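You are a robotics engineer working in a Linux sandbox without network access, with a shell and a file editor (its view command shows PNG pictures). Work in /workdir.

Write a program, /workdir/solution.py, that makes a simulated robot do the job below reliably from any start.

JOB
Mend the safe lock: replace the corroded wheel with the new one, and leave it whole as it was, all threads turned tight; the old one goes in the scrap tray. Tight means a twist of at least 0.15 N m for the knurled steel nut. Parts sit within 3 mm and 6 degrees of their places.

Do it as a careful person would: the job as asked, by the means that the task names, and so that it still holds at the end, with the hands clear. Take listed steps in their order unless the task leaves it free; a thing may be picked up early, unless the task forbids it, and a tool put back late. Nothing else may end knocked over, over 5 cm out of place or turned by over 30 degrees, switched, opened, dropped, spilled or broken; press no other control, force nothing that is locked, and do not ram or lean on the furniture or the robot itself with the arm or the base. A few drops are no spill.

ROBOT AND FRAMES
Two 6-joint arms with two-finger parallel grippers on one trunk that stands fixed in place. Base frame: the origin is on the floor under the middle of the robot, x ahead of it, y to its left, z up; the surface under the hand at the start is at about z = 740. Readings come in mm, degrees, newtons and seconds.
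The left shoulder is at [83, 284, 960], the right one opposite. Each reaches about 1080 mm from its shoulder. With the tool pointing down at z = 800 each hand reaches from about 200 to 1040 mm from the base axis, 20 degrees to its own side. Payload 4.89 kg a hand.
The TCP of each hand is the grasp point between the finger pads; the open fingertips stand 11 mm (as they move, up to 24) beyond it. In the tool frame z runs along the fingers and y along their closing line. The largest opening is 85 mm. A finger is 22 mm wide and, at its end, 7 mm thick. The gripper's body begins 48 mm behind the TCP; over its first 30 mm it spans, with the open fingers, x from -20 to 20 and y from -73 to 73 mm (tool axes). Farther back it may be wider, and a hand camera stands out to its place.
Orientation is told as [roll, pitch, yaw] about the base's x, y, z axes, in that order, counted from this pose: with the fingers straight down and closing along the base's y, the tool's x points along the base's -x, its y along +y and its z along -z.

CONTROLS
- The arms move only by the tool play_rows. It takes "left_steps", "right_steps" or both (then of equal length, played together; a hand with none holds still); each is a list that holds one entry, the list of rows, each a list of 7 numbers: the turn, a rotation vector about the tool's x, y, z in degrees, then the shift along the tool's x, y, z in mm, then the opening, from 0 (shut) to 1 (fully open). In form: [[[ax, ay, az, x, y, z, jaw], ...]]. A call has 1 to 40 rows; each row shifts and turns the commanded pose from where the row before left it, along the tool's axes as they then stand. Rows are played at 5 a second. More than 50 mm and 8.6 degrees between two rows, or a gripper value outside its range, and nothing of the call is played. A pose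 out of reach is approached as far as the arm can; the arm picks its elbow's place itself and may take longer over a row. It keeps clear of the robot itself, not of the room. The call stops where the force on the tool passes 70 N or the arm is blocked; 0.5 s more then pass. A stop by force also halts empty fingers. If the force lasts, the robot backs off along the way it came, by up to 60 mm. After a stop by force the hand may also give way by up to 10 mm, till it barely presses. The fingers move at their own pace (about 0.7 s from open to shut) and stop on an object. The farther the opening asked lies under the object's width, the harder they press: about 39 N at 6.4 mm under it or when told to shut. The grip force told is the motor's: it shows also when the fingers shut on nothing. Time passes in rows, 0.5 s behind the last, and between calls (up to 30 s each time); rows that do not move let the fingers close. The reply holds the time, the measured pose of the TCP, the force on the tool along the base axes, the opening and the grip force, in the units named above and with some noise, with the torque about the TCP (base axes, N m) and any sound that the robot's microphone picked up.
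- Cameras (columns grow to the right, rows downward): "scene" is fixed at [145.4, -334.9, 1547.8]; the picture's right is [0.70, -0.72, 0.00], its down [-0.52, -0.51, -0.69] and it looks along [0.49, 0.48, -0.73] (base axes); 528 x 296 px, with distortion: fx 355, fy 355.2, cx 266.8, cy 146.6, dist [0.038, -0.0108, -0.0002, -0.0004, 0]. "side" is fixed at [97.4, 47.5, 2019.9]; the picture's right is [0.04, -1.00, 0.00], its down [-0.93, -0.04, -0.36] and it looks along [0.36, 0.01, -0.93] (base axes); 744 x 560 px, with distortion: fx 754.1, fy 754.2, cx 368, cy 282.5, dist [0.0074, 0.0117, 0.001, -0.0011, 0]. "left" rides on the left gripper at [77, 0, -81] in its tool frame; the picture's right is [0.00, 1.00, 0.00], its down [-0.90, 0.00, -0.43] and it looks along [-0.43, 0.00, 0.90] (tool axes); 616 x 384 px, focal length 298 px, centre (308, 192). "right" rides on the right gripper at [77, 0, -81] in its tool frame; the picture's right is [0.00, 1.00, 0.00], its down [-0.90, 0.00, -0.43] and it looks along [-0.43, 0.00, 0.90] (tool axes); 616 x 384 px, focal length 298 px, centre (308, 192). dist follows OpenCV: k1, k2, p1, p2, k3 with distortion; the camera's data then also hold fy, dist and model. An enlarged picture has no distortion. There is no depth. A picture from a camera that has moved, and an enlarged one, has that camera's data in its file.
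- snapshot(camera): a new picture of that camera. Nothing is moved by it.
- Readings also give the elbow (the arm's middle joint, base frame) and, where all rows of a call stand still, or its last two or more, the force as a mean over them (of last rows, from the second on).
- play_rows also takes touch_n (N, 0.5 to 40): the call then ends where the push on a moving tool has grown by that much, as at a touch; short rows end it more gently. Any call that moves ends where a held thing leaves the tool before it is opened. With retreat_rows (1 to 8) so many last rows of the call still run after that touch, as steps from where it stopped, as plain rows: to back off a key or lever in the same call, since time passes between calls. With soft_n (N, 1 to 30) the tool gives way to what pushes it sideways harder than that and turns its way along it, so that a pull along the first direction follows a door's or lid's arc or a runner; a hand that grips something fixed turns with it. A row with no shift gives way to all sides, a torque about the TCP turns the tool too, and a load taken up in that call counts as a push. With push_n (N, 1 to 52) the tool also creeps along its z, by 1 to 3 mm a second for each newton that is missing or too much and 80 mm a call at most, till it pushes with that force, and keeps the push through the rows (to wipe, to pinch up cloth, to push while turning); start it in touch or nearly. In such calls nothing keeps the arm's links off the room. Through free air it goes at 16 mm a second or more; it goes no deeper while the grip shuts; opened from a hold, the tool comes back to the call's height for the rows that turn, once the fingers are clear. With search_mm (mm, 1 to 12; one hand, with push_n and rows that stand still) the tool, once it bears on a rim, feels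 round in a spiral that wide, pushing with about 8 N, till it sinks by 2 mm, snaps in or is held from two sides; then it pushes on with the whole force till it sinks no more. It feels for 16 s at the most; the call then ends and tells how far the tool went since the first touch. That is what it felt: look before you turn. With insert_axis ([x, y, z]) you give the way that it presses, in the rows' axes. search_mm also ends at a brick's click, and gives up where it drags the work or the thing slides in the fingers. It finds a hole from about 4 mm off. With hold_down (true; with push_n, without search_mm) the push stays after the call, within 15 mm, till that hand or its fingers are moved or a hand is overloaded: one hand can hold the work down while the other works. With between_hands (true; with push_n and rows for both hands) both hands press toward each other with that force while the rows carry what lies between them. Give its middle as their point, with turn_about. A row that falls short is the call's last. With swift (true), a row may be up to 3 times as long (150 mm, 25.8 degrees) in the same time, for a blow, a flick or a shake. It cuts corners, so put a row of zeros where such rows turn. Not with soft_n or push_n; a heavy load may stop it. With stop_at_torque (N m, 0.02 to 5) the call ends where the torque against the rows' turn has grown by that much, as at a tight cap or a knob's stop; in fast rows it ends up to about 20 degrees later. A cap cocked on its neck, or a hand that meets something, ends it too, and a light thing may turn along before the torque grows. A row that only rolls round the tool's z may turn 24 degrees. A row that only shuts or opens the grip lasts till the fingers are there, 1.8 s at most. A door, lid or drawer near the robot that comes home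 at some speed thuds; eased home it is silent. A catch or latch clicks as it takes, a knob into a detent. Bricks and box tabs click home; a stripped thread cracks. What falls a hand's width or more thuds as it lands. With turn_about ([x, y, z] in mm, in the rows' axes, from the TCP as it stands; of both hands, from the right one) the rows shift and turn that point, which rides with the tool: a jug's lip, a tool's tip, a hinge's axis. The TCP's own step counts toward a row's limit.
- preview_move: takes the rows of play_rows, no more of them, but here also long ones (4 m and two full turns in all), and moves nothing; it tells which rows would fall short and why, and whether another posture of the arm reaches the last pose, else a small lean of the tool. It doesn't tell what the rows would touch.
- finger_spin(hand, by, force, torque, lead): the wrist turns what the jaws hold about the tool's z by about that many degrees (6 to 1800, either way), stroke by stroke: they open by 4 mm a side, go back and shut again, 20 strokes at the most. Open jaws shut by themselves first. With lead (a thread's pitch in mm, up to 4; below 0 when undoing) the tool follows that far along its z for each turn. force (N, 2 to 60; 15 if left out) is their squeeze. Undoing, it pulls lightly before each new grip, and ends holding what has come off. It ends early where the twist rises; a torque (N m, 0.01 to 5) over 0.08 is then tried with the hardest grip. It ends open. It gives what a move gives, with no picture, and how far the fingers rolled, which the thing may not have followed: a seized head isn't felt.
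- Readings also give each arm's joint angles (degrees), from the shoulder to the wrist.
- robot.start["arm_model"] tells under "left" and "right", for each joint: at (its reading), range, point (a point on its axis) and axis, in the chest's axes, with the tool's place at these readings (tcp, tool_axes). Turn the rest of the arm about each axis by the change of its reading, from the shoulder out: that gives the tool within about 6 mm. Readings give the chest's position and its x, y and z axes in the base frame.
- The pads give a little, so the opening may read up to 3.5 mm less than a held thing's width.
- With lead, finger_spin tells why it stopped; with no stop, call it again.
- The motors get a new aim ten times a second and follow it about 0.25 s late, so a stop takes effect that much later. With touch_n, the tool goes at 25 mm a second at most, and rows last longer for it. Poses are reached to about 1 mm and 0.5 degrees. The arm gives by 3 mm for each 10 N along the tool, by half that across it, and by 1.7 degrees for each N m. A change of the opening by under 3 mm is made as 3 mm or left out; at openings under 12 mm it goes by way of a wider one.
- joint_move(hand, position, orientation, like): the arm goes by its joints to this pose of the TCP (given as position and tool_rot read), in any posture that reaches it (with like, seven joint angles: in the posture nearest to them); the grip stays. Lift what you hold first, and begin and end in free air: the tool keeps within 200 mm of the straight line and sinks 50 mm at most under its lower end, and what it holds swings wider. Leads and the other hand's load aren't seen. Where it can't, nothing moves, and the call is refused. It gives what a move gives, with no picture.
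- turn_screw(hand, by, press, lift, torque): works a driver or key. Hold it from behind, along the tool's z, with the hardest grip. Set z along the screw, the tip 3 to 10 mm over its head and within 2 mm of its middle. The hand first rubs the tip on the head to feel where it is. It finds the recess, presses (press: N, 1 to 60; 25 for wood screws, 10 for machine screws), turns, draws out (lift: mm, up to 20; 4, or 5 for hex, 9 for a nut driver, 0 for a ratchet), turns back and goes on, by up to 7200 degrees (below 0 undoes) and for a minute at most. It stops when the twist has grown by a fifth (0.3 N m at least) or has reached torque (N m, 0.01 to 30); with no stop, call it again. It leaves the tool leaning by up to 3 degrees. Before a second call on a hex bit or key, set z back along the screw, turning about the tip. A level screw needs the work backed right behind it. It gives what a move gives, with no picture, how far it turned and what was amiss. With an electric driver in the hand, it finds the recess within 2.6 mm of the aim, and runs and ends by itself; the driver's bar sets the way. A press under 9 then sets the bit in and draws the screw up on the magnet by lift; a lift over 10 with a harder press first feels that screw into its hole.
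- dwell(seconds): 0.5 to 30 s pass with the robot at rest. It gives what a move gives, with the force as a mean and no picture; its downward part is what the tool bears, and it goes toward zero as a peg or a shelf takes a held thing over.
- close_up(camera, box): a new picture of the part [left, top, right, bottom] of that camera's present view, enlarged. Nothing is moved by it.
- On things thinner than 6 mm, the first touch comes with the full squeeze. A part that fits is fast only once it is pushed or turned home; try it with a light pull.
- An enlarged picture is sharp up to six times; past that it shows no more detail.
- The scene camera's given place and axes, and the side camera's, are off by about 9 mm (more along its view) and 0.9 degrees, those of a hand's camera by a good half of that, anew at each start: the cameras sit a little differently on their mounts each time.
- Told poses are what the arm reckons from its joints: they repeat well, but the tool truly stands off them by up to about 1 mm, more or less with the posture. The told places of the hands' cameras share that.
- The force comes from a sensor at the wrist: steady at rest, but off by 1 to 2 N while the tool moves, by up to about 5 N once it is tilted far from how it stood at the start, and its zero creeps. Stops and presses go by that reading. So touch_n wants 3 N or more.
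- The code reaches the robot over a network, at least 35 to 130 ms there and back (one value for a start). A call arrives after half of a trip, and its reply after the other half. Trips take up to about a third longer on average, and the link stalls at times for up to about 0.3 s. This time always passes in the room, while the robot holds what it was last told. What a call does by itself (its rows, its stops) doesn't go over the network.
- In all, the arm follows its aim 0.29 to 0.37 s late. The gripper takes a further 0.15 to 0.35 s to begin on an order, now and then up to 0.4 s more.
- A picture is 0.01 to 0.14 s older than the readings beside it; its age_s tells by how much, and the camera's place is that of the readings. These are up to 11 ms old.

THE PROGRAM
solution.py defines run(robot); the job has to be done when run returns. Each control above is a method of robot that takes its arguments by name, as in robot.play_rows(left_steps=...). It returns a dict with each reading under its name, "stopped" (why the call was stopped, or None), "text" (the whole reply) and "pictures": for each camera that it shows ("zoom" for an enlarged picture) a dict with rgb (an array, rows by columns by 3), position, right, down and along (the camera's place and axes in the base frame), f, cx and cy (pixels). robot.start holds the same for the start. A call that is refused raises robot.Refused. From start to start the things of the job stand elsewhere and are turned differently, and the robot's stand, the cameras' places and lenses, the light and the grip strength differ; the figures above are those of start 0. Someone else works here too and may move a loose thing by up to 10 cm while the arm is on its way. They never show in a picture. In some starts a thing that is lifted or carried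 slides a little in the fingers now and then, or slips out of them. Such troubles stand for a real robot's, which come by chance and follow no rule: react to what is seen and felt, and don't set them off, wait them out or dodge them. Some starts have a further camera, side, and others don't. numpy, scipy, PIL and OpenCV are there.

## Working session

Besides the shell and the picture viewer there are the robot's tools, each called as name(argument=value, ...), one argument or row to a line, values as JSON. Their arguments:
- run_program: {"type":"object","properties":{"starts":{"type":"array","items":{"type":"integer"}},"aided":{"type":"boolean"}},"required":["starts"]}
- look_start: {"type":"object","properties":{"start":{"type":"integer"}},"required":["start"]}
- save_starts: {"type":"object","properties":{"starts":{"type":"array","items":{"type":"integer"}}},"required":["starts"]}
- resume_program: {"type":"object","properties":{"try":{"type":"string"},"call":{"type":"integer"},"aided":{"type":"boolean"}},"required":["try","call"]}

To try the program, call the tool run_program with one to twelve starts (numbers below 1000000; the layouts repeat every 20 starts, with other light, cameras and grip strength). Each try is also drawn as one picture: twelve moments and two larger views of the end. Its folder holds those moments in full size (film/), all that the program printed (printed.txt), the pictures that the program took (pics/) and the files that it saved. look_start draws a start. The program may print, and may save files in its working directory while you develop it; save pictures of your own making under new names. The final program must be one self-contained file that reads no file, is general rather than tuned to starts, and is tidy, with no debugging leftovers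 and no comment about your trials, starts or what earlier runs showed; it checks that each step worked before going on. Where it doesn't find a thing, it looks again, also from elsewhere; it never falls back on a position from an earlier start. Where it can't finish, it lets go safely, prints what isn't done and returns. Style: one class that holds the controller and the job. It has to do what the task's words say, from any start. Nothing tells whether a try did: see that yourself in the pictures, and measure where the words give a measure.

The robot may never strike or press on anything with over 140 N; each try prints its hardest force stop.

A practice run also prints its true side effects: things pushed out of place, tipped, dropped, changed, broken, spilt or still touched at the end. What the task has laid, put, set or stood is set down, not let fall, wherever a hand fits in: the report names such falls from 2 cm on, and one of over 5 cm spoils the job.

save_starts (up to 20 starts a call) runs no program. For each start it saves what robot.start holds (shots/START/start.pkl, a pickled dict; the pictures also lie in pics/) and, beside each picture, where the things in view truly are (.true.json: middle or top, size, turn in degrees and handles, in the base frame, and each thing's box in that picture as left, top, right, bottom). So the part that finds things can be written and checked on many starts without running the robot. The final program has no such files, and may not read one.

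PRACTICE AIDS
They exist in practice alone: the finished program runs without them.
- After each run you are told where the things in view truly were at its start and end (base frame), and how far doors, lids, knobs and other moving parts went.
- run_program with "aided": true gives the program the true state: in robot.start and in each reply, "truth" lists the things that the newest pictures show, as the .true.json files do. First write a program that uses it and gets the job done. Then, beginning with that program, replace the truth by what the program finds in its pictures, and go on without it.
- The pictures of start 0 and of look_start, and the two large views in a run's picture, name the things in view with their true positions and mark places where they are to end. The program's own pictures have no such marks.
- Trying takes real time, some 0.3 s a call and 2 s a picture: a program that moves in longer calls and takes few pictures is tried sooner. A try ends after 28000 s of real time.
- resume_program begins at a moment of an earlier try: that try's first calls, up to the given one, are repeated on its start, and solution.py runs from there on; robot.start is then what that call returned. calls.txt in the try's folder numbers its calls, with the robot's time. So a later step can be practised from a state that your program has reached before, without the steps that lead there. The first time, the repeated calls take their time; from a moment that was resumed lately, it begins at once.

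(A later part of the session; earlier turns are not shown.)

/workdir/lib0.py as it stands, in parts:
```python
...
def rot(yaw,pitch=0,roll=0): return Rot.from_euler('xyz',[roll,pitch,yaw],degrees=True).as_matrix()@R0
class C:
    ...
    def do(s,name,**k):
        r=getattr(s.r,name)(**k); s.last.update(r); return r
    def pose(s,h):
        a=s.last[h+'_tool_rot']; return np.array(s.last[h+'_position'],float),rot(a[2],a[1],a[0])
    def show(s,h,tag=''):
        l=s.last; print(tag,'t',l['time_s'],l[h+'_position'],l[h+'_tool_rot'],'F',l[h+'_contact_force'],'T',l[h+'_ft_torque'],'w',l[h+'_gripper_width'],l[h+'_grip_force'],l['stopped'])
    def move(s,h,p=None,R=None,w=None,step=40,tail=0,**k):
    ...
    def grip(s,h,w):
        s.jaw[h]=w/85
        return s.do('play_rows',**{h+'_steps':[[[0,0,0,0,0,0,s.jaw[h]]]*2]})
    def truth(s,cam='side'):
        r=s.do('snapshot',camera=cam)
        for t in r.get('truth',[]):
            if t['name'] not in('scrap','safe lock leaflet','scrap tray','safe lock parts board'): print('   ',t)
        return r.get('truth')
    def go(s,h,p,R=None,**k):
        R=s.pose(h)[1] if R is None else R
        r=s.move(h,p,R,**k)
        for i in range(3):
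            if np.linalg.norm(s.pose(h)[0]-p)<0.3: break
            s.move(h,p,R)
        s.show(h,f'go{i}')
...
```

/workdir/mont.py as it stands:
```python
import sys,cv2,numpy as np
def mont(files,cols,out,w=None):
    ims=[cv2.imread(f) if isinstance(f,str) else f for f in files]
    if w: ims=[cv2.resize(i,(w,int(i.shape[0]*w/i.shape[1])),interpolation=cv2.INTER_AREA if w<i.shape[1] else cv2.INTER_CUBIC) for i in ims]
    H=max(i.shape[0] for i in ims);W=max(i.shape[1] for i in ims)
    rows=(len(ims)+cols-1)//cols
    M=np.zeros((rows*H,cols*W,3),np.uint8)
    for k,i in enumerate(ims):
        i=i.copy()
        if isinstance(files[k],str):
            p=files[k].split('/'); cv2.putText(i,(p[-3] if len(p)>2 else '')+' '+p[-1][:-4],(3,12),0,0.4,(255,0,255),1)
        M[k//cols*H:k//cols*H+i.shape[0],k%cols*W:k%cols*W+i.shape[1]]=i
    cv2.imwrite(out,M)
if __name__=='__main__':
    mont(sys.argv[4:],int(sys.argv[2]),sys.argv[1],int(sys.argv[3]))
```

```bash
cd /workdir; cat >> lib0.py <<'E'
    def shot(s,h,tag,at=None,half=40):
        import pickle
        p,R=s.pose(h)
        if at is None: r=s.do('snapshot',camera=h); pic=r['pictures'][h]
        else:
            cp=p+R@[77,0,-81]; al=R@[-.4318,0,.902]; dn=R@[-.902,0,-.4318]; rt=R@[0,1,0]
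            d=np.array(at)-cp; z=d@al; u=308+297.5*d@rt/z; v=192+297.5*d@dn/z; k=297.5*half/z
            b=[max(0,u-1.6*k),max(0,v-k),min(616,u+1.6*k),min(384,v+k)]
            try: r=s.do('close_up',camera=h,box=[int(x) for x in b])
            except s.r.Refused as e: print('refused',e,b); return
            pic=r['pictures']['zoom']
        s.n=getattr(s,'n',0)+1
        pickle.dump(dict(pic=pic,p=p,R=R,w=s.last[h+'_gripper_width'],truth=r.get('truth'),hand=h),open(f'{s.n:03d}_{tag}.pkl','wb'))
        return r
    def rows(s,h,rows,**k):
        s.jaw[h]=rows[-1][6]
        return s.do('play_rows',**{h+'_steps':[[[float(x) for x in r] for r in rows]]},**k)
    def roll(s,h,deg,dz=0,w=None):
        n=int(np.ceil(abs(deg)/23.9)); j=s.jaw[h] if w is None else w/85
        return [[0,0,deg/n,0,0,dz/n,j]]*n
    def still(s,w,n=1): return [[0,0,0,0,0,0,w/85]]*n
    def j7(s,h): return s.last[h+'_joint angles'][6]
    def unscrew(s,h):
        for i in range(9):
            s.rows(h,s.roll(h,s.j7(h)+165,w=30)+s.still(0)); s.show(h,'shut')
            s.rows(h,s.roll(h,-330,-330/360,w=0)); s.show(h,'turned')
            if i>=4:
                z=s.pose(h)[0][2]
                r=s.rows(h,[[0,0,0,0,0,-1,0]]*4,touch_n=4); s.show(h,'pull')
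                if not r['stopped']: return True
                s.rows(h,[[0,0,0,0,0,s.pose(h)[0][2]-z,0]])
            s.rows(h,s.still(30)); s.show(h,'open')
E
cat lib0.py - > solution.py <<'E'
def run(robot):
    import time
    t0=time.time()
    c=C(robot); h='left'
    T={t['name']:t for t in robot.start['truth']}
    L=np.array(T['safe lock plate']['centre']); L[2]=0
    W=np.array(T['wheel']['centre'])
    c.move('right',[600,-400,1050],rot(0))
    c.move(h,[600,60,1060],rot(0,25)); c.shot(h,'over')
    for yaw in (0,-90,-180,90):
        if yaw==0: c.go(h,L+[0,0,880],rot(0))
        else: c.rows(h,c.roll(h,90 if yaw<0 else -270)); c.show(h,'roll')
        c.shot(h,'cal',L+[0,0,805],75)
    c.rows(h,c.roll(h,90))
    c.go(h,L+[-75,-42,850],rot(0)); c.shot(h,'nutside',L+[-27,-42,809],20)
    print('real',time.time()-t0)
    for k,d in enumerate(([-27,-42],[27,42])):
        N=L+[*d,0]
        c.go(h,N+[0,0,850],rot(0),w=34); c.shot(h,'nut',N+[0,0,812],25)
        c.go(h,N+[0,0,828],rot(0))
        c.unscrew(h)
        c.move(h,N+[0,0,850])
        c.rows(h,c.roll(h,(c.last[h+'_tool_rot'][2]+60)%360-60))
        c.shot(h,'nutheld',N+[0,0,828],25)
        P=L+[-110,-40+60*k,0]
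        c.move(h,P+[0,0,850],rot(0)); c.go(h,P+[0,0,772],rot(0))
        c.move(h,P+[0,0,760],step=1.5,touch_n=4); c.show(h,'down')
        c.grip(h,34); c.move(h,P+[0,0,800]); c.shot(h,'nutlaid',P+[0,0,750],25)
        print('real',time.time()-t0)
    c.move(h,P+[0,0,850]);c.go(h,L+[0,0,850],rot(0),w=38);c.shot(h,'cover',L+[0,0,805],60)
    c.go(h,L+[0,0,828],rot(0)); c.grip(h,0); c.show(h,'knob')
    c.move(h,L+[0,0,900],step=8); c.show(h,'up'); c.shot(h,'coverheld')
    P=L+[-200,0,0]
    c.move(h,P+[0,0,900]); c.move(h,P+[0,0,822]); c.move(h,P+[0,0,810],step=1.5,touch_n=4); c.show(h,'down')
    c.grip(h,85); c.move(h,P+[0,0,880]); c.shot(h,'coverlaid',P+[0,0,790],75)
    for yaw in (0,-90,-180,90):
        if yaw==0: c.go(h,L+[0,0,850],rot(0))
        else: c.rows(h,c.roll(h,90 if yaw<0 else -270)); c.show(h,'roll')
        c.shot(h,'open',L+[0,0,785],60)
    c.rows(h,c.roll(h,90))
    c.truth()
    print('real',time.time()-t0)
E
```

```text
(no output)
```

run_program(
  starts=[1,15,19],
  aided=true,
)

```text
start 1: the program ran to its end; ended at 203 s after 133 calls; force stops 0; side effects: none; picture: runs/005_start1/film.png
truly, at the start (base frame, mm): wheel middle [573.0, 139.0, 761.0], turned -102.0 degrees; safe lock cover middle [735.0, -80.0, 784.0], turned -90.0 degrees; knurled steel nut middle [762.0, -38.0, 809.0], turned -90.0 degrees; knurled steel nut middle [708.0, -122.0, 809.0], turned -90.0 degrees; scrap top [734.0, -285.0, 744.0], turned -58.0 degrees; scrap tray middle [734.0, -285.0, 752.0], turned -58.0 degrees; safe lock parts board middle [652.0, 199.0, 748.0], turned -102.0 degrees; safe lock plate middle [735.0, -80.0, 775.0], turned -90.0 degrees
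truly, at the end (base frame, mm): wheel middle [573.0, 139.0, 761.0], turned -102.0 degrees; safe lock cover middle [694.0, -67.0, 784.0], turned -89.0 degrees; knurled steel nut middle [721.0, -25.0, 810.0], turned 125.0 degrees; knurled steel nut middle [625.0, -120.0, 746.0], turned -76.0 degrees; scrap top [734.0, -285.0, 744.0], turned -58.0 degrees; safe lock plate middle [695.0, -67.0, 775.0], turned -89.0 degrees; scrap tray middle [734.0, -285.0, 752.0], turned -58.0 degrees; safe lock leaflet middle [972.0, -133.0, 873.0], turned -91.0 degrees; safe lock parts board middle [652.0, 199.0, 748.0], turned -102.0 degrees
 -0.02] w 30.0 0.1 None
shut t 153.0 [760.9, -36.6, 817.2] [-1.7, -0.9, 170.5] F [0.6, 0.2, -0.3] T [-0.03, 0.04, 0.02] w 0.0 16.2 None
turned t 156.4 [761.2, -36.5, 818.5] [-1.1, -1.4, 140.6] F [-0.5, 0.6, -0.3] T [-0.1, -0.07, 0.01] w 0.0 16.1 None
pull t 157.8 [760.7, -36.9, 823.1] [-1.0, -1.5, 140.5] F [-0.1, 0.6, -0.3] T [-0.09, -0.02, 0.0] w 0.0 16.5 None
go2 t 165.5 [624.8, -60.1, 772.3] [0.2, 0.1, 0.1] F [0.3, -0.1, 0.1] T [0.01, 0.05, 0.02] w 0.0 16.5 None
down t 167.6 [625.1, -60.2, 764.0] [0.2, 0.1, 0.1] F [-0.4, 0.2, 0.6] T [-0.04, -0.08, 0.03] w 0.0 16.2 stopped in row 8 (left hand): the force on the tool changed by as much as was asked; the commanded pose now lies on the row's line, as far along as the tool got
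real 315.6361608505249
go2 t 174.9 [735.1, -79.7, 850.2] [-0.2, 0.0, 0.2] F [-0.4, 0.5, -0.5] T [-0.06, -0.06, 0.01] w 37.9 0.1 None
go2 t 178.3 [735.0, -79.5, 828.2] [-0.2, 0.0, 0.1] F [-0.4, -0.1, -0.2] T [0.03, -0.08, -0.01] w 37.9 0.1 None
knob t 179.9 [735.0, -79.5, 827.3] [-0.2, 0.0, 0.1] F [-0.3, 0.0, -0.1] T [0.0, -0.07, 0.0] w 0.0 15.8 None
up t 182.5 [734.7, -80.8, 901.1] [-0.2, 0.0, 0.1] F [0.3, -0.5, -0.9] T [0.08, 0.02, 0.0] w 0.0 16.5 None
down t 187.6 [534.4, -79.4, 810.0] [0.1, 0.1, 0.1] F [-0.2, 0.0, -0.6] T [0.01, -0.01, 0.02] w 0.0 15.3 None
go2 t 195.0 [734.7, -79.9, 850.4] [0.1, 0.1, 0.1] F [-0.1, 0.0, 0.0] T [0.0, -0.04, 0.02] w 85.2 0.1 None
roll t 196.5 [734.6, -80.0, 850.2] [0.0, 0.1, -90.0] F [-0.1, -0.1, 0.1] T [0.01, -0.03, 0.0] w 85.2 0.0 None
roll t 198.2 [734.9, -79.4, 850.0] [-0.1, 0.1, 179.8] F [-0.2, 0.2, 0.0] T [-0.01, -0.07, 0.01] w 85.2 0.1 None
roll t 201.3 [734.9, -79.7, 850.1] [0.1, 0.0, 90.5] F [-0.1, 0.0, 0.3] T [-0.01, -0.05, 0.02] w 85.2 0.1 None
    {'name': 'wheel', 'centre': [573.0, 139.0, 761.0], 'size': [52.0, 52.0, 9.0], 'yaw': -102.0, 'tilt': 0, 'foot_top_z': [757.0, 766.0]}
    {'name': 'safe lock cover', 'centre': [694.0, -67.0, 784.0], 'size': [106.0, 76.0, 64.0], 'yaw': -89.0, 'tilt': 0, 'foot_top_z': [752.0, 816.0]}
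    {'name': 'knurled steel nut', 'centre': [721.0, -25.0, 810.0], 'size': [22.0, 22.0, 13.0], 'yaw': 125.0, 'tilt': 0, 'foot_top_z': [803.0, 816.0]}
    {'name': 'knurled steel nut', 'centre': [625.0, -120.0, 746.0], 'size': [22.0, 22.0, 13.0], 'yaw': -76.0, 'tilt': 0, 'foot_top_z': [740.0, 753.0]}
    {'name': 'safe lock plate', 'centre': [695.0, -67.0, 775.0], 'size': [130.0, 96.0, 71.0], 'yaw': -89.0, 'tilt': 0, 'foot_top_z': [740.0, 811.0]}
real 338.3429379463196

start 15: the program ran to its end; ended at 215 s after 129 calls; force stops 0; side effects: sl plate was pushed out of place; picture: runs/005_start15/film.png
truly, at the start (base frame, mm): wheel middle [591.0, 202.0, 761.0], turned -91.0 degrees; safe lock cover middle [685.0, 70.0, 784.0], turned -90.0 degrees; knurled steel nut middle [712.0, 112.0, 809.0], turned -90.0 degrees; knurled steel nut middle [658.0, 28.0, 809.0], turned -90.0 degrees; scrap top [678.0, -152.0, 744.0], turned -97.0 degrees; safe lock parts board middle [657.0, 277.0, 748.0], turned -91.0 degrees; scrap tray middle [678.0, -152.0, 752.0], turned -97.0 degrees; safe lock plate middle [685.0, 70.0, 775.0], turned -90.0 degrees; safe lock leaflet middle [908.0, 108.0, 873.0], turned -92.0 degrees
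truly, at the end (base frame, mm): wheel middle [593.0, 232.0, 761.0], turned -87.0 degrees; safe lock cover middle [749.0, 132.0, 784.0], turned -163.0 degrees; knurled steel nut middle [797.0, 119.0, 809.0], turned 3.0 degrees; knurled steel nut middle [575.0, 30.0, 746.0], turned -83.0 degrees; scrap top [678.0, -152.0, 744.0], turned -97.0 degrees; safe lock plate middle [749.0, 133.0, 775.0], turned -163.0 degrees; safe lock leaflet middle [920.0, 107.0, 873.0], turned -92.0 degrees; scrap tray middle [678.0, -152.0, 752.0], turned -97.0 degrees; safe lock parts board middle [654.0, 314.0, 748.0], turned -87.0 degrees
 30.4 0.1 None
shut t 161.4 [713.9, 113.3, 829.0] [0.4, 0.0, -179.2] F [-0.3, 0.6, 0.4] T [-0.14, -0.06, -0.03] w 0.0 17.1 None
turned t 165.0 [714.1, 113.2, 830.7] [0.3, 0.4, 150.9] F [-0.8, -0.2, 0.4] T [0.01, -0.14, -0.02] w 0.0 16.3 None
pull t 166.5 [713.9, 113.1, 834.8] [0.3, 0.4, 150.8] F [-0.4, 0.0, -0.2] T [-0.02, -0.06, -0.02] w 0.0 16.9 None
go2 t 175.1 [574.7, 90.1, 771.9] [-0.2, 0.3, 0.0] F [-0.4, 0.0, 0.5] T [-0.04, -0.03, -0.01] w 0.0 16.9 None
down t 177.2 [574.9, 90.1, 763.9] [-0.2, 0.2, 0.0] F [-0.5, 0.3, 1.3] T [-0.06, -0.08, -0.01] w 0.0 17.2 stopped in row 8 (left hand): the force on the tool changed by as much as was asked; the commanded pose now lies on the row's line, as far along as the tool got
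real 406.8362784385681
go2 t 185.2 [684.8, 70.8, 850.1] [0.1, -0.1, 0.0] F [-0.5, -0.6, 0.0] T [0.08, -0.07, -0.01] w 38.0 0.1 None
go2 t 189.1 [684.7, 70.2, 828.7] [-0.2, 0.2, 0.0] F [-0.8, -0.1, 0.2] T [0.01, -0.13, -0.02] w 38.0 0.0 None
knob t 190.8 [684.7, 70.2, 828.6] [-0.2, 0.2, 0.0] F [-0.7, -0.3, -0.2] T [0.04, -0.11, -0.01] w 0.0 17.6 None
up t 193.3 [684.7, 70.2, 899.6] [-0.2, 0.2, 0.0] F [0.0, 0.3, 0.6] T [-0.06, -0.04, -0.03] w 0.0 16.6 None
down t 198.7 [484.9, 69.5, 810.9] [-0.2, 0.3, 0.0] F [-0.3, 0.4, 0.5] T [-0.07, -0.05, -0.02] w 0.0 16.7 None
go2 t 206.7 [685.4, 70.3, 850.6] [-0.2, -0.2, 0.0] F [-1.0, 0.9, 0.4] T [-0.15, -0.15, -0.03] w 85.2 0.0 None
roll t 208.3 [685.4, 70.2, 850.1] [-0.1, -0.1, -89.8] F [-0.5, 0.4, 0.4] T [-0.1, -0.08, -0.02] w 85.2 0.0 None
roll t 210.0 [685.5, 70.1, 850.1] [0.0, -0.1, -179.7] F [-0.6, 0.4, 0.4] T [-0.1, -0.11, -0.02] w 85.2 0.0 None
roll t 213.2 [685.5, 70.0, 850.3] [0.1, -0.2, 90.2] F [-0.9, -0.1, 0.4] T [0.0, -0.15, -0.02] w 85.2 0.1 None
    {'name': 'wheel', 'centre': [593.0, 232.0, 761.0], 'size': [52.0, 52.0, 9.0], 'yaw': -87.0, 'tilt': 0, 'foot_top_z': [757.0, 766.0]}
    {'name': 'safe lock cover', 'centre': [749.0, 132.0, 784.0], 'size': [106.0, 76.0, 64.0], 'yaw': -163.0, 'tilt': 0, 'foot_top_z': [752.0, 816.0]}
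    {'name': 'knurled steel nut', 'centre': [797.0, 119.0, 809.0], 'size': [22.0, 22.0, 13.0], 'yaw': 3.0, 'tilt': 0, 'foot_top_z': [803.0, 816.0]}
    {'name': 'knurled steel nut', 'centre': [575.0, 30.0, 746.0], 'size': [22.0, 22.0, 13.0], 'yaw': -83.0, 'tilt': 0, 'foot_top_z': [740.0, 753.0]}
    {'name': 'safe lock plate', 'centre': [749.0, 133.0, 775.0], 'size': [130.0, 96.0, 71.0], 'yaw': -163.0, 'tilt': 0, 'foot_top_z': [740.0, 811.0]}
real 430.5045533180237

start 19: the program ran to its end; ended at 215 s after 134 calls; force stops 0; side effects: none; picture: runs/005_start19/film.png
truly, at the start (base frame, mm): wheel middle [583.0, 131.0, 761.0], turned -66.0 degrees; safe lock cover middle [685.0, -30.0, 784.0], turned -90.0 degrees; knurled steel nut middle [712.0, 12.0, 809.0], turned -90.0 degrees; knurled steel nut middle [658.0, -72.0, 809.0], turned -90.0 degrees; scrap top [616.0, -252.0, 744.0], turned -98.0 degrees; safe lock parts board middle [613.0, 226.0, 748.0], turned -66.0 degrees; scrap tray middle [616.0, -252.0, 752.0], turned -98.0 degrees; safe lock plate middle [685.0, -30.0, 775.0], turned -90.0 degrees
truly, at the end (base frame, mm): wheel middle [583.0, 131.0, 761.0], turned -66.0 degrees; safe lock cover middle [657.0, -64.0, 784.0], turned -93.0 degrees; knurled steel nut middle [686.0, -24.0, 809.0], turned -98.0 degrees; knurled steel nut middle [575.0, -71.0, 746.0], turned -76.0 degrees; scrap top [616.0, -252.0, 744.0], turned -98.0 degrees; safe lock plate middle [657.0, -64.0, 775.0], turned -93.0 degrees; safe lock leaflet middle [906.0, -31.0, 873.0], turned -95.0 degrees; scrap tray middle [616.0, -252.0, 752.0], turned -98.0 degrees; safe lock parts board middle [613.0, 226.0, 748.0], turned -66.0 degrees
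.1] T [-0.18, 0.05, -0.02] w 0.0 20.3 None
turned t 163.2 [716.9, 14.4, 830.3] [-0.8, 0.3, 143.2] F [-0.3, 0.6, 0.0] T [-0.12, -0.07, -0.01] w 0.0 20.1 None
pull t 164.6 [717.1, 14.6, 834.9] [-0.8, 0.3, 143.0] F [-0.3, 0.0, 0.3] T [-0.04, -0.07, -0.01] w 0.0 20.3 None
go2 t 172.4 [575.3, -8.8, 772.1] [0.1, 0.2, 0.0] F [0.1, 0.2, -0.2] T [-0.07, -0.01, -0.01] w 0.0 20.1 None
down t 175.0 [575.3, -9.7, 763.3] [0.1, 0.1, 0.0] F [0.0, 0.0, 1.2] T [-0.03, 0.05, 0.02] w 0.0 20.3 stopped in row 9 (left hand): the force on the tool changed by as much as was asked; the commanded pose now lies on the row's line, as far along as the tool got
real 316.42837047576904
go2 t 182.5 [685.1, -29.8, 849.0] [0.0, -0.1, 0.0] F [-0.1, 0.4, -0.1] T [-0.11, -0.03, 0.0] w 38.0 0.0 None
go2 t 187.4 [685.7, -30.2, 824.9] [0.2, -0.2, 0.4] F [6.9, -2.3, 12.4] T [-0.25, -0.06, 0.12] w 43.3 2.3 None
knob t 193.2 [683.9, -31.9, 826.1] [-0.1, -0.2, 0.4] F [0.8, -5.5, 14.8] T [-0.36, 0.03, 0.01] w 24.3 13.6 None
up t 194.6 [683.6, -28.3, 849.3] [0.8, 0.5, 0.4] F [0.4, 0.4, -0.4] T [-0.1, 0.02, -0.02] w 0.0 18.4 stopped in row 5 (left hand): the held thing left the tool; the commanded pose is now the measured one
down t 200.0 [485.1, -30.0, 810.0] [0.8, 0.5, 0.4] F [0.2, 0.5, 0.3] T [-0.11, 0.01, 0.02] w 0.0 18.1 None
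go2 t 207.5 [685.3, -29.5, 850.4] [0.0, 0.1, 0.4] F [-0.1, 0.5, 0.1] T [-0.09, -0.03, 0.0] w 84.7 0.0 None
roll t 209.1 [685.2, -29.5, 850.4] [-0.1, 0.0, -89.8] F [0.4, 0.1, 0.1] T [-0.05, 0.03, 0.0] w 84.7 0.0 None
roll t 210.6 [685.2, -29.7, 850.5] [-0.1, 0.0, 179.9] F [0.1, 0.4, 0.1] T [-0.1, 0.01, -0.01] w 84.7 0.1 None
roll t 213.8 [685.0, -29.8, 850.3] [0.1, -0.1, 90.3] F [-0.1, 0.6, -0.1] T [-0.1, -0.04, 0.0] w 84.7 0.1 None
    {'name': 'wheel', 'centre': [583.0, 131.0, 761.0], 'size': [52.0, 52.0, 9.0], 'yaw': -66.0, 'tilt': 0, 'foot_top_z': [757.0, 766.0]}
    {'name': 'safe lock cover', 'centre': [657.0, -64.0, 784.0], 'size': [106.0, 76.0, 64.0], 'yaw': -93.0, 'tilt': 0, 'foot_top_z': [752.0, 817.0]}
    {'name': 'knurled steel nut', 'centre': [686.0, -24.0, 809.0], 'size': [22.0, 22.0, 13.0], 'yaw': -98.0, 'tilt': 0, 'foot_top_z': [802.0, 815.0]}
    {'name': 'knurled steel nut', 'centre': [575.0, -71.0, 746.0], 'size': [22.0, 22.0, 13.0], 'yaw': -76.0, 'tilt': 0, 'foot_top_z': [740.0, 753.0]}
    {'name': 'safe lock plate', 'centre': [657.0, -64.0, 775.0], 'size': [130.0, 96.0, 71.0], 'yaw': -93.0, 'tilt': 0, 'foot_top_z': [740.0, 811.0]}
real 403.02846240997314
```

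```bash
cd /workdir; ls runs runs/005_start1; cut -c1-170 runs/005_start1/printed.txt | head -70
```

```text
runs:
002_start0
003_start0
004_start0
005_start1
005_start15
005_start19

runs/005_start1:
001_over.pkl
002_cal.pkl
003_cal.pkl
004_cal.pkl
005_cal.pkl
006_nutside.pkl
007_nut.pkl
008_nutheld.pkl
009_nutlaid.pkl
010_nut.pkl
011_nutheld.pkl
012_nutlaid.pkl
013_cover.pkl
014_coverheld.pkl
015_coverlaid.pkl
016_open.pkl
017_open.pkl
018_open.pkl
019_open.pkl
calls.txt
film
film.png
pics
printed.txt
solution.py
go2 t 6.5 [735.2, -80.2, 880.0] [0.2, -0.3, 0.1] F [-0.6, 0.1, 0.0] T [-0.01, -0.09, 0.02] w 85.2 0.2 None
roll t 8.0 [734.3, -79.9, 879.8] [0.1, -0.1, -90.0] F [-0.4, 0.2, -0.2] T [-0.04, -0.05, 0.0] w 85.2 0.0 None
roll t 9.5 [734.6, -79.5, 879.3] [0.0, 0.2, 179.7] F [0.1, -0.1, -0.3] T [0.0, 0.02, 0.02] w 85.2 0.0 None
roll t 12.6 [735.2, -79.8, 880.4] [-0.1, -0.2, 90.4] F [-0.6, -0.1, 0.1] T [0.0, -0.07, 0.0] w 85.2 0.1 None
go2 t 17.8 [659.5, -121.3, 850.0] [-0.1, -0.2, 0.1] F [0.4, 0.3, 0.2] T [-0.05, 0.05, 0.01] w 85.2 0.0 None
real 10.902665615081787
go2 t 21.4 [708.1, -122.7, 850.2] [-0.1, 0.2, 0.1] F [-0.6, -0.2, -0.2] T [0.01, -0.07, -0.01] w 33.6 0.1 None
go2 t 24.9 [707.9, -122.1, 828.8] [0.2, 0.0, -0.1] F [-0.4, 0.2, -0.6] T [-0.03, -0.05, 0.0] w 33.6 0.1 None
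shut t 28.3 [708.1, -121.7, 828.5] [0.0, 0.0, 164.4] F [1.3, 0.7, 0.0] T [0.03, 0.05, -0.01] w 21.1 20.2 None
turned t 31.7 [708.0, -121.8, 829.6] [-0.1, -0.1, 134.4] F [-0.7, -0.3, 0.3] T [0.01, -0.07, -0.01] w 21.1 20.1 None
open t 32.9 [708.0, -121.8, 829.6] [-0.1, -0.1, 134.4] F [-0.4, -0.3, 0.3] T [0.03, -0.04, 0.0] w 30.7 0.0 None
shut t 37.4 [707.7, -121.8, 829.7] [-0.1, 0.0, 164.0] F [0.2, 0.1, 0.1] T [0.02, 0.0, -0.04] w 21.1 19.4 None
turned t 40.8 [708.0, -121.7, 830.6] [0.0, 0.0, 134.0] F [0.0, -0.1, -3.3] T [-0.02, 0.03, -0.01] w 21.1 19.8 None
open t 42.2 [708.2, -121.6, 831.1] [0.0, 0.0, 134.0] F [0.0, 0.2, -0.1] T [-0.03, -0.03, 0.02] w 30.7 0.0 None
shut t 46.6 [707.9, -121.8, 830.9] [-0.3, -0.3, 164.3] F [-0.1, -0.3, 0.3] T [0.0, 0.0, -0.02] w 21.1 19.8 None
turned t 50.0 [708.0, -121.6, 831.8] [0.0, -0.1, 134.0] F [-0.6, -0.2, -1.2] T [-0.02, -0.04, 0.0] w 21.1 19.7 None
open t 51.3 [708.0, -121.5, 833.2] [0.0, -0.1, 134.0] F [0.0, 0.1, 0.1] T [0.0, -0.01, 0.0] w 30.7 0.0 None
shut t 55.7 [707.9, -121.7, 832.7] [-0.1, 0.1, 164.4] F [0.7, 0.3, -0.5] T [-0.03, 0.08, -0.01] w 21.1 19.2 None
turned t 59.1 [708.1, -121.5, 833.6] [0.1, -0.1, 134.4] F [0.3, 0.1, -2.5] T [-0.05, 0.04, -0.02] w 21.1 20.2 None
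open t 60.4 [708.3, -121.8, 833.8] [0.1, -0.1, 134.4] F [0.5, 0.2, -0.1] T [-0.02, 0.05, -0.01] w 30.7 0.1 None
shut t 64.8 [708.2, -122.0, 834.1] [-0.2, 0.2, 164.2] F [0.4, 0.3, -0.2] T [0.02, 0.05, 0.0] w 21.1 19.2 None
turned t 68.2 [708.1, -122.1, 835.2] [0.0, -0.1, 134.2] F [0.8, 0.4, -0.4] T [-0.03, 0.05, -0.02] w 21.1 19.9 None
pull t 69.4 [708.1, -122.0, 835.2] [0.0, -0.1, 134.2] F [0.4, 0.1, -1.6] T [0.0, 0.07, 0.02] w 21.1 19.3 stopped in row 3 (left hand): the force on the tool changed by as
open t 71.5 [708.1, -122.1, 835.2] [0.0, -0.1, 134.2] F [0.4, 0.1, -0.2] T [-0.01, 0.05, 0.01] w 30.7 0.0 None
shut t 76.1 [708.0, -122.1, 835.3] [-0.1, 0.0, 164.3] F [0.2, 1.0, 0.1] T [0.01, -0.01, 0.01] w 21.1 20.3 None
turned t 79.5 [708.0, -121.8, 836.1] [-0.1, 0.0, 134.1] F [0.1, 0.4, -0.5] T [-0.06, 0.0, -0.01] w 21.1 19.6 None
pull t 80.8 [708.0, -121.8, 836.1] [0.0, 0.0, 134.1] F [-0.1, 0.5, -1.3] T [-0.02, 0.04, 0.03] w 21.1 19.8 stopped in row 3 (left hand): the force on the tool changed by 
open t 82.8 [708.0, -121.8, 836.1] [0.0, 0.0, 134.1] F [0.4, 0.5, -0.4] T [-0.07, 0.04, 0.0] w 30.7 0.0 None
shut t 87.2 [707.9, -122.0, 835.9] [-0.3, -0.2, 164.5] F [0.3, 0.4, -0.3] T [-0.05, 0.04, -0.01] w 21.1 20.0 None
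turned t 90.7 [708.1, -121.5, 837.0] [-0.3, -0.2, 134.6] F [0.1, 0.1, -0.5] T [-0.02, 0.01, 0.01] w 21.1 19.5 None
pull t 92.1 [708.2, -121.9, 841.2] [-0.3, -0.1, 134.4] F [0.5, -0.3, -1.0] T [0.03, 0.06, 0.0] w 21.1 19.5 None
go2 t 99.5 [625.6, -119.9, 772.3] [0.1, 0.1, -0.1] F [0.5, 0.0, -0.2] T [0.0, 0.06, 0.01] w 21.1 19.9 None
down t 101.3 [625.7, -119.9, 768.1] [0.1, 0.1, -0.1] F [-0.1, 0.1, 0.4] T [-0.03, -0.01, 0.02] w 21.1 19.8 stopped in row 6 (left hand): the force on the tool changed by 
real 213.00033473968506
go2 t 107.9 [761.6, -37.8, 850.9] [0.2, -0.1, -0.4] F [0.0, -0.2, 0.1] T [0.02, 0.0, 0.0] w 33.6 0.0 None
go2 t 111.8 [762.2, -40.8, 832.6] [-0.4, -0.2, -0.1] F [-1.8, -4.9, 35.3] T [-1.07, 0.22, 0.02] w 39.1 7.5 None
shut t 114.8 [764.8, -40.8, 826.6] [-0.7, 0.4, 171.6] F [7.9, -9.2, 24.9] T [-0.52, 0.05, 0.14] w 21.6 20.2 None
turned t 118.3 [759.9, -38.6, 827.0] [-0.6, -0.8, 140.6] F [-8.4, -1.6, 25.3] T [-0.26, 0.27, -0.11] w 21.1 20.1 None
open t 120.3 [759.9, -38.6, 826.9] [-0.5, -0.8, 140.6] F [0.4, -0.3, -0.3] T [0.06, 0.05, 0.0] w 30.5 0.0 None
shut t 125.0 [760.8, -36.0, 813.5] [-1.7, -0.6, 171.3] F [-0.2, -0.1, 0.2] T [0.01, -0.05, 0.0] w 0.0 14.6 None
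turned t 128.5 [760.6, -36.3, 814.9] [-1.2, -1.3, 141.6] F [0.4, 0.4, -0.2] T [-0.05, 0.05, 0.0] w 0.0 14.6 None
open t 129.9 [760.6, -36.4, 814.6] [-1.1, -1.3, 141.5] F [0.3, 0.3, -0.1] T [-0.03, 0.01, 0.0] w 30.0 0.1 None
shut t 134.3 [760.8, -36.8, 814.5] [-1.8, -0.7, 170.3] F [0.5, -0.1, -0.1] T [0.0, 0.06, 0.01] w 0.0 16.0 None
turned t 137.8 [760.5, -36.4, 816.5] [-1.3, -1.6, 140.9] F [0.2, 0.3, -0.1] T [-0.04, 0.01, 0.0] w 0.0 16.3 None
open t 139.2 [760.6, -36.5, 815.4] [-1.2, -1.6, 140.8] F [0.2, 0.5, -0.3] T [-0.07, 0.03, 0.03] w 30.0 0.2 None
shut t 143.6 [761.0, -36.5, 815.8] [-1.7, -0.7, 170.6] F [0.0, -0.3, 0.2] T [0.04, -0.02, 0.01] w 0.0 16.2 None
turned t 147.1 [760.9, -36.4, 816.9] [-1.3, -1.6, 140.5] F [0.0, 0.4, -0.3] T [-0.05, -0.02, 0.01] w 0.0 16.5 None
open t 148.4 [760.8, -36.5, 817.4] [-1.3, -1.6, 140.4] F [0.1, 0.6, -0.1] T [-0.09, -0.01, -0.02] w 30.0 0.1 None
shut t 153.0 [760.9, -36.6, 817.2] [-1.7, -0.9, 170.5] F [0.6, 0.2, -0.3] T [-0.03, 0.04, 0.02] w 0.0 16.2 None
turned t 156.4 [761.2, -36.5, 818.5] [-1.1, -1.4, 140.6] F [-0.5, 0.6, -0.3] T [-0.1, -0.07, 0.01] w 0.0 16.1 None
pull t 157.8 [760.7, -36.9, 823.1] [-1.0, -1.5, 140.5] F [-0.1, 0.6, -0.3] T [-0.09, -0.02, 0.0] w 0.0 16.5 None
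go2 t 165.5 [624.8, -60.1, 772.3] [0.2, 0.1, 0.1] F [0.3, -0.1, 0.1] T [0.01, 0.05, 0.02] w 0.0 16.5 None
down t 167.6 [625.1, -60.2, 764.0] [0.2, 0.1, 0.1] F [-0.4, 0.2, 0.6] T [-0.04, -0.08, 0.03] w 0.0 16.2 stopped in row 8 (left hand): the force on the tool changed by as 
real 315.6361608505249
go2 t 174.9 [735.1, -79.7, 850.2] [-0.2, 0.0, 0.2] F [-0.4, 0.5, -0.5] T [-0.06, -0.06, 0.01] w 37.9 0.1 None
go2 t 178.3 [735.0, -79.5, 828.2] [-0.2, 0.0, 0.1] F [-0.4, -0.1, -0.2] T [0.03, -0.08, -0.01] w 37.9 0.1 None
knob t 179.9 [735.0, -79.5, 827.3] [-0.2, 0.0, 0.1] F [-0.3, 0.0, -0.1] T [0.0, -0.07, 0.0] w 0.0 15.8 None
up t 182.5 [734.7, -80.8, 901.1] [-0.2, 0.0, 0.1] F [0.3, -0.5, -0.9] T [0.08, 0.02, 0.0] w 0.0 16.5 None
down t 187.6 [534.4, -79.4, 810.0] [0.1, 0.1, 0.1] F [-0.2, 0.0, -0.6] T [0.01, -0.01, 0.02] w 0.0 15.3 None
go2 t 195.0 [734.7, -79.9, 850.4] [0.1, 0.1, 0.1] F [-0.1, 0.0, 0.0] T [0.0, -0.04, 0.02] w 85.2 0.1 None
roll t 196.5 [734.6, -80.0, 850.2] [0.0, 0.1, -90.0] F [-0.1, -0.1, 0.1] T [0.01, -0.03, 0.0] w 85.2 0.0 None
roll t 198.2 [734.9, -79.4, 850.0] [-0.1, 0.1, 179.8] F [-0.2, 0.2, 0.0] T [-0.01, -0.07, 0.01] w 85.2 0.1 None
roll t 201.3 [734.9, -79.7, 850.1] [0.1, 0.0, 90.5] F [-0.1, 0.0, 0.3] T [-0.01, -0.05, 0.02] w 85.2 0.1 None
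    {'name': 'wheel', 'centre': [573.0, 139.0, 761.0], 'size': [52.0, 52.0, 9.0], 'yaw': -102.0, 'tilt': 0, 'foot_top_z': [757.0, 766.0]}
    {'name': 'safe lock cover', 'centre': [694.0, -67.0, 784.0], 'size': [106.0, 76.0, 64.0], 'yaw': -89.0, 'tilt': 0, 'foot_top_z': [752.0, 816.0]}
    {'name': 'knurled steel nut', 'centre': [721.0, -25.0, 810.0], 'size': [22.0, 22.0, 13.0], 'yaw': 125.0, 'tilt': 0, 'foot_top_z': [803.0, 816.0]}
    {'name': 'knurled steel nut', 'centre': [625.0, -120.0, 746.0], 'size': [22.0, 22.0, 13.0], 'yaw': -76.0, 'tilt': 0, 'foot_top_z': [740.0, 753.0]}
    {'name': 'safe lock plate', 'centre': [695.0, -67.0, 775.0], 'size': [130.0, 96.0, 71.0], 'yaw': -89.0, 'tilt': 0, 'foot_top_z': [740.0, 811.0]}
real 338.3429379463196
```

```bash
cd /workdir; cat > tr.py <<'E'
import pickle,glob,sys
for d in sys.argv[1:]:
    print(d)
    for f in sorted(glob.glob(d+'/*.pkl')):
        s=pickle.load(open(f,'rb'))
        print(' ',f.split('/')[-1],s['p'],[(t['name'][-5:],t['centre'],t['yaw']) for t in s['truth'] or [] if 'plate' in t['name'] or 'nut' in t['name']])
E
python3 tr.py runs/005_start* | grep -E "runs|00[6-9]|01[01]"; grep -E "turned|shut" runs/005_start15/printed.txt | head -4;  grep -E "turned|shut" runs/005_start19/printed.txt | head -4
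python3 - <<'E'
import pickle,glob,cv2
from mont import mont
ims=[]
for d in (1,15,19):
    for k in (1,2,6,9):
        f=glob.glob(f'runs/005_start{d}/{k:03d}*.pkl')[0]
        ims.append(pickle.load(open(f,'rb'))['pic']['rgb'][:,:,::-1])
mont(ims,4,'pics/m.png',500)
E
```

```text
runs/005_start1
  006_nutside.pkl [ 659.5 -121.3  850. ] [('l nut', [762.0, -38.0, 809.0], -90.0), ('l nut', [708.0, -122.0, 809.0], -90.0), ('plate', [735.0, -80.0, 775.0], -90.0)]
  007_nut.pkl [ 708.1 -122.7  850.2] [('l nut', [762.0, -38.0, 809.0], -90.0), ('l nut', [708.0, -122.0, 809.0], -90.0), ('plate', [735.0, -80.0, 775.0], -90.0)]
  008_nutheld.pkl [ 707.8 -121.9  850.5] [('l nut', [762.0, -38.0, 809.0], -90.0), ('l nut', [707.0, -122.0, 829.0], -76.0), ('plate', [735.0, -80.0, 775.0], -90.0)]
  009_nutlaid.pkl [ 624.2 -119.9  799.3] [('l nut', [762.0, -38.0, 809.0], -90.0), ('l nut', [625.0, -120.0, 746.0], -76.0), ('plate', [735.0, -80.0, 775.0], -90.0)]
  010_nut.pkl [761.6 -37.8 850.9] [('l nut', [779.0, -32.0, 809.0], -90.0), ('l nut', [625.0, -120.0, 746.0], -76.0), ('plate', [752.0, -74.0, 775.0], -90.0)]
  011_nutheld.pkl [762.4 -37.9 849.9] [('l nut', [721.0, -25.0, 810.0], 125.0), ('l nut', [625.0, -120.0, 746.0], -76.0), ('plate', [695.0, -67.0, 775.0], -89.0)]
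runs/005_start15
  006_nutside.pkl [610.5  28.8 849.5] [('l nut', [712.0, 112.0, 809.0], -90.0), ('l nut', [658.0, 28.0, 809.0], -90.0), ('plate', [685.0, 70.0, 775.0], -90.0)]
  007_nut.pkl [657.7  27.9 849.5] [('l nut', [712.0, 112.0, 809.0], -90.0), ('l nut', [658.0, 28.0, 809.0], -90.0), ('plate', [685.0, 70.0, 775.0], -90.0)]
  008_nutheld.pkl [657.5  28.1 849.4] [('l nut', [712.0, 112.0, 809.0], -90.0), ('l nut', [657.0, 28.0, 829.0], -82.0), ('plate', [685.0, 70.0, 775.0], -90.0)]
  009_nutlaid.pkl [575.3  30.2 799.8] [('l nut', [712.0, 112.0, 809.0], -90.0), ('l nut', [575.0, 30.0, 746.0], -83.0), ('plate', [685.0, 70.0, 775.0], -90.0)]
  010_nut.pkl [711.6 112.  850.3] [('l nut', [736.0, 121.0, 809.0], -90.0), ('l nut', [575.0, 30.0, 746.0], -83.0), ('plate', [708.0, 79.0, 775.0], -90.0)]
  011_nutheld.pkl [712.  112.  849.7] [('l nut', [797.0, 119.0, 809.0], 3.0), ('l nut', [575.0, 30.0, 746.0], -83.0), ('plate', [749.0, 133.0, 775.0], -163.0)]
runs/005_start19
  006_nutside.pkl [609.5 -72.5 849.9] [('l nut', [712.0, 12.0, 809.0], -90.0), ('l nut', [658.0, -72.0, 809.0], -90.0), ('plate', [685.0, -30.0, 775.0], -90.0)]
  007_nut.pkl [656.9 -72.2 850.2] [('l nut', [712.0, 12.0, 809.0], -90.0), ('l nut', [658.0, -72.0, 809.0], -90.0), ('plate', [685.0, -30.0, 775.0], -90.0)]
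  008_nutheld.pkl [657.7 -72.2 850.3] [('l nut', [712.0, 12.0, 809.0], -90.0), ('l nut', [658.0, -72.0, 830.0], -76.0), ('plate', [685.0, -30.0, 775.0], -90.0)]
  009_nutlaid.pkl [575.2 -69.2 799.7] [('l nut', [712.0, 12.0, 809.0], -90.0), ('l nut', [575.0, -71.0, 746.0], -76.0), ('plate', [685.0, -30.0, 775.0], -90.0)]
  010_nut.pkl [712.   12.2 850.2] [('l nut', [729.0, 19.0, 809.0], -90.0), ('l nut', [575.0, -71.0, 746.0], -76.0), ('plate', [702.0, -23.0, 775.0], -90.0)]
  011_nutheld.pkl [711.6  11.8 849.5] [('l nut', [685.0, -9.0, 809.0], -101.0), ('l nut', [575.0, -71.0, 746.0], -76.0), ('plate', [656.0, -49.0, 775.0], -93.0)]
shut t 31.6 [657.5, 28.3, 828.0] [0.0, 0.1, 172.5] F [-0.8, 1.2, 0.4] T [-0.13, -0.13, -0.04] w 21.6 19.9 None
turned t 36.0 [657.4, 28.4, 829.0] [0.1, -0.3, 142.4] F [-0.3, -0.8, -3.0] T [0.04, -0.13, -0.05] w 21.6 20.8 None
shut t 42.7 [657.4, 28.2, 830.0] [-0.1, -0.1, 172.8] F [-0.8, 0.8, 0.3] T [0.05, -0.17, -0.02] w 21.6 20.8 None
turned t 46.3 [657.3, 28.5, 830.5] [0.1, -0.1, 142.5] F [-0.3, 0.1, 0.2] T [-0.03, -0.08, -0.05] w 21.6 21.0 None
shut t 32.7 [657.7, -72.2, 827.8] [0.3, 0.3, 165.4] F [0.7, 2.7, 0.6] T [-0.02, 0.01, 0.0] w 21.3 25.3 None
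turned t 36.1 [657.6, -71.9, 828.5] [0.1, 0.2, 135.7] F [0.5, 3.2, -1.9] T [0.01, -0.24, -0.02] w 21.3 24.3 None
shut t 41.9 [657.9, -72.3, 829.1] [0.4, 0.1, 165.5] F [0.4, 2.9, 0.5] T [-0.05, -0.09, -0.01] w 21.3 25.4 None
turned t 46.1 [657.8, -72.0, 829.9] [0.1, 0.3, 135.2] F [-0.5, 0.2, -1.1] T [-0.06, -0.06, 0.04] w 21.3 24.7 None
```

View /workdir/pics/m.png

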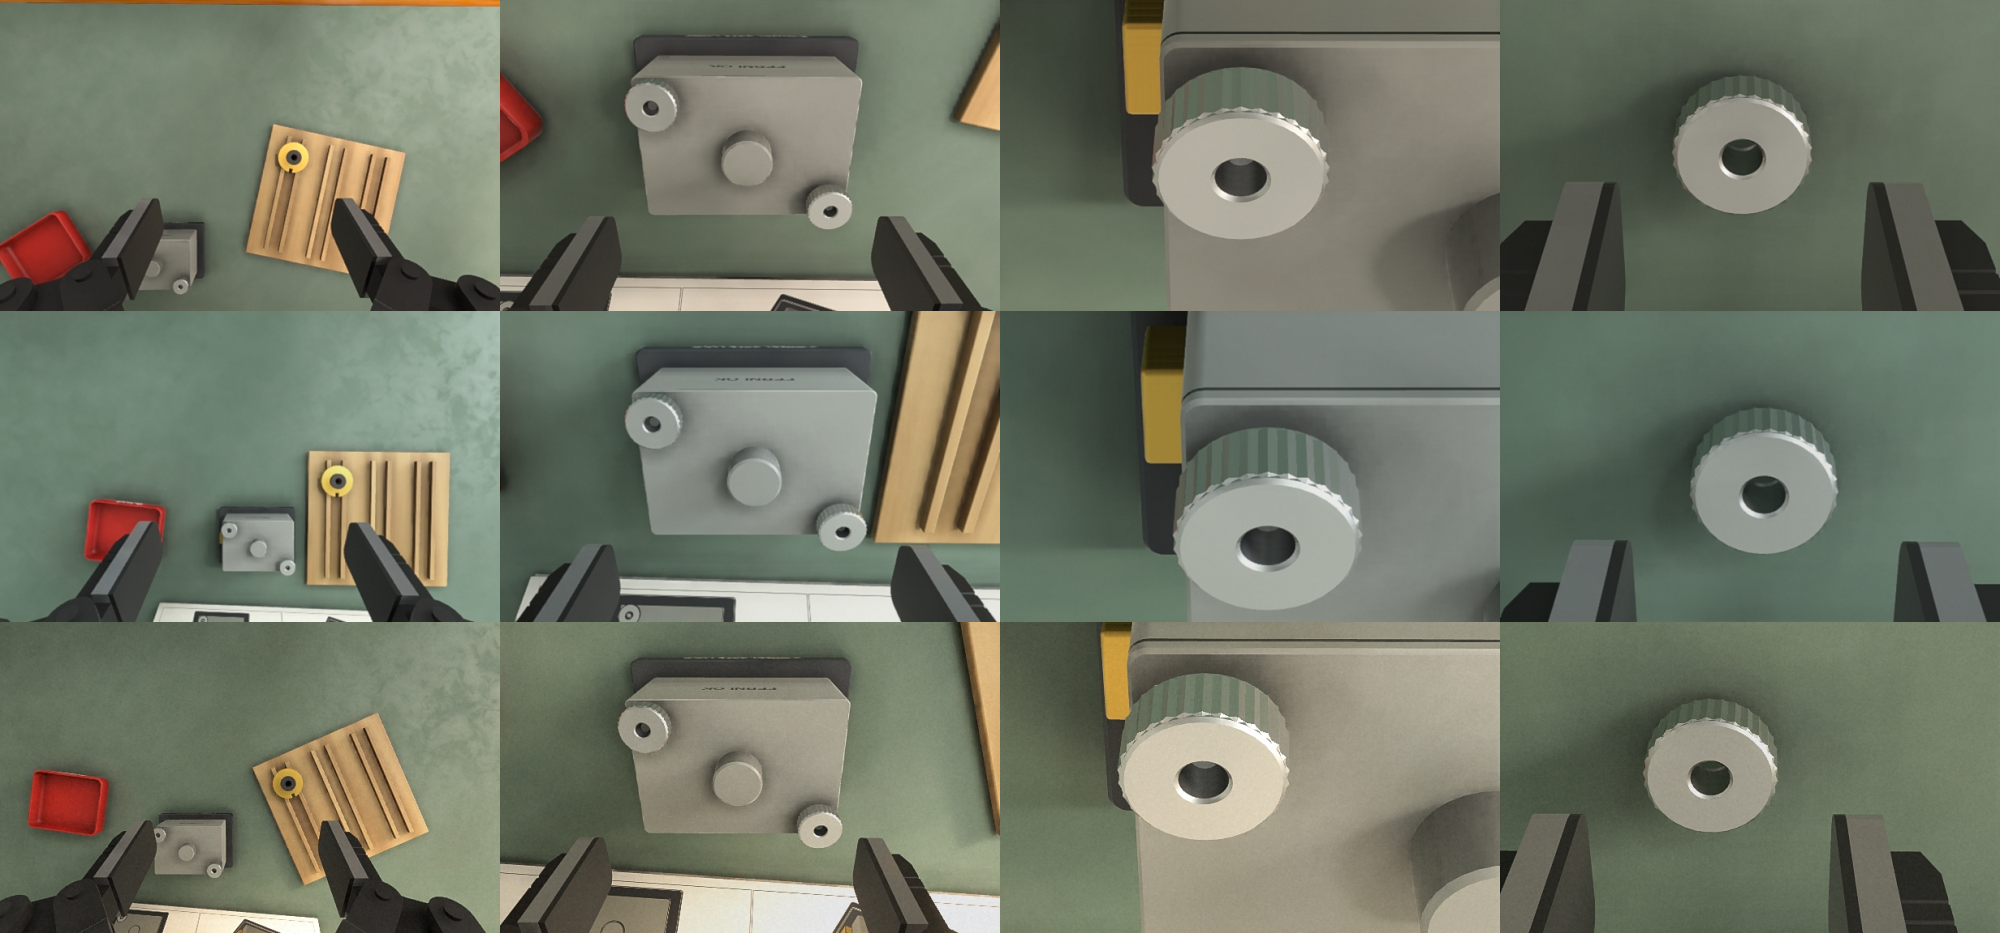

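```bash
cd /workdir; sed -i '2a _log=None\ndef print(*a):\n    with open("log.txt","a") as f: f.write(" ".join(map(str,a))+"\\n")' lib0.py
sed -i "s/            s.move(h,p,R)$/            s.show(h,f'  off {np.round(s.pose(h)[0]-p,1)}'); s.move(h,p,R)/" lib0.py
python3 - <<'E'
s=open('/workdir/solution.py').read()
b=s[s.index('def run(robot)'):]
b=b.replace("c.shot(h,'nutlaid',P+[0,0,750],25)","c.shot(h,'nutlaid',P+[0,0,750],25); c.move(h,P+[0,0,850])")
b=b.replace("    c.truth()\n","""    c.truth()
    c.go(h,L+[-90,0,850],rot(0));c.go(h,L+[-90,0,800],rot(0)); c.shot(h,'openside',L+[0,0,780],50); c.go(h,L+[-90,0,850],rot(0))
""")
b=b.replace("P=L+[-200,0,0]","P=L+[-230,0,0]")
open('/workdir/solution.py','w').write(open('/workdir/lib0.py').read()+b)
E
```

```text
(no output)
```

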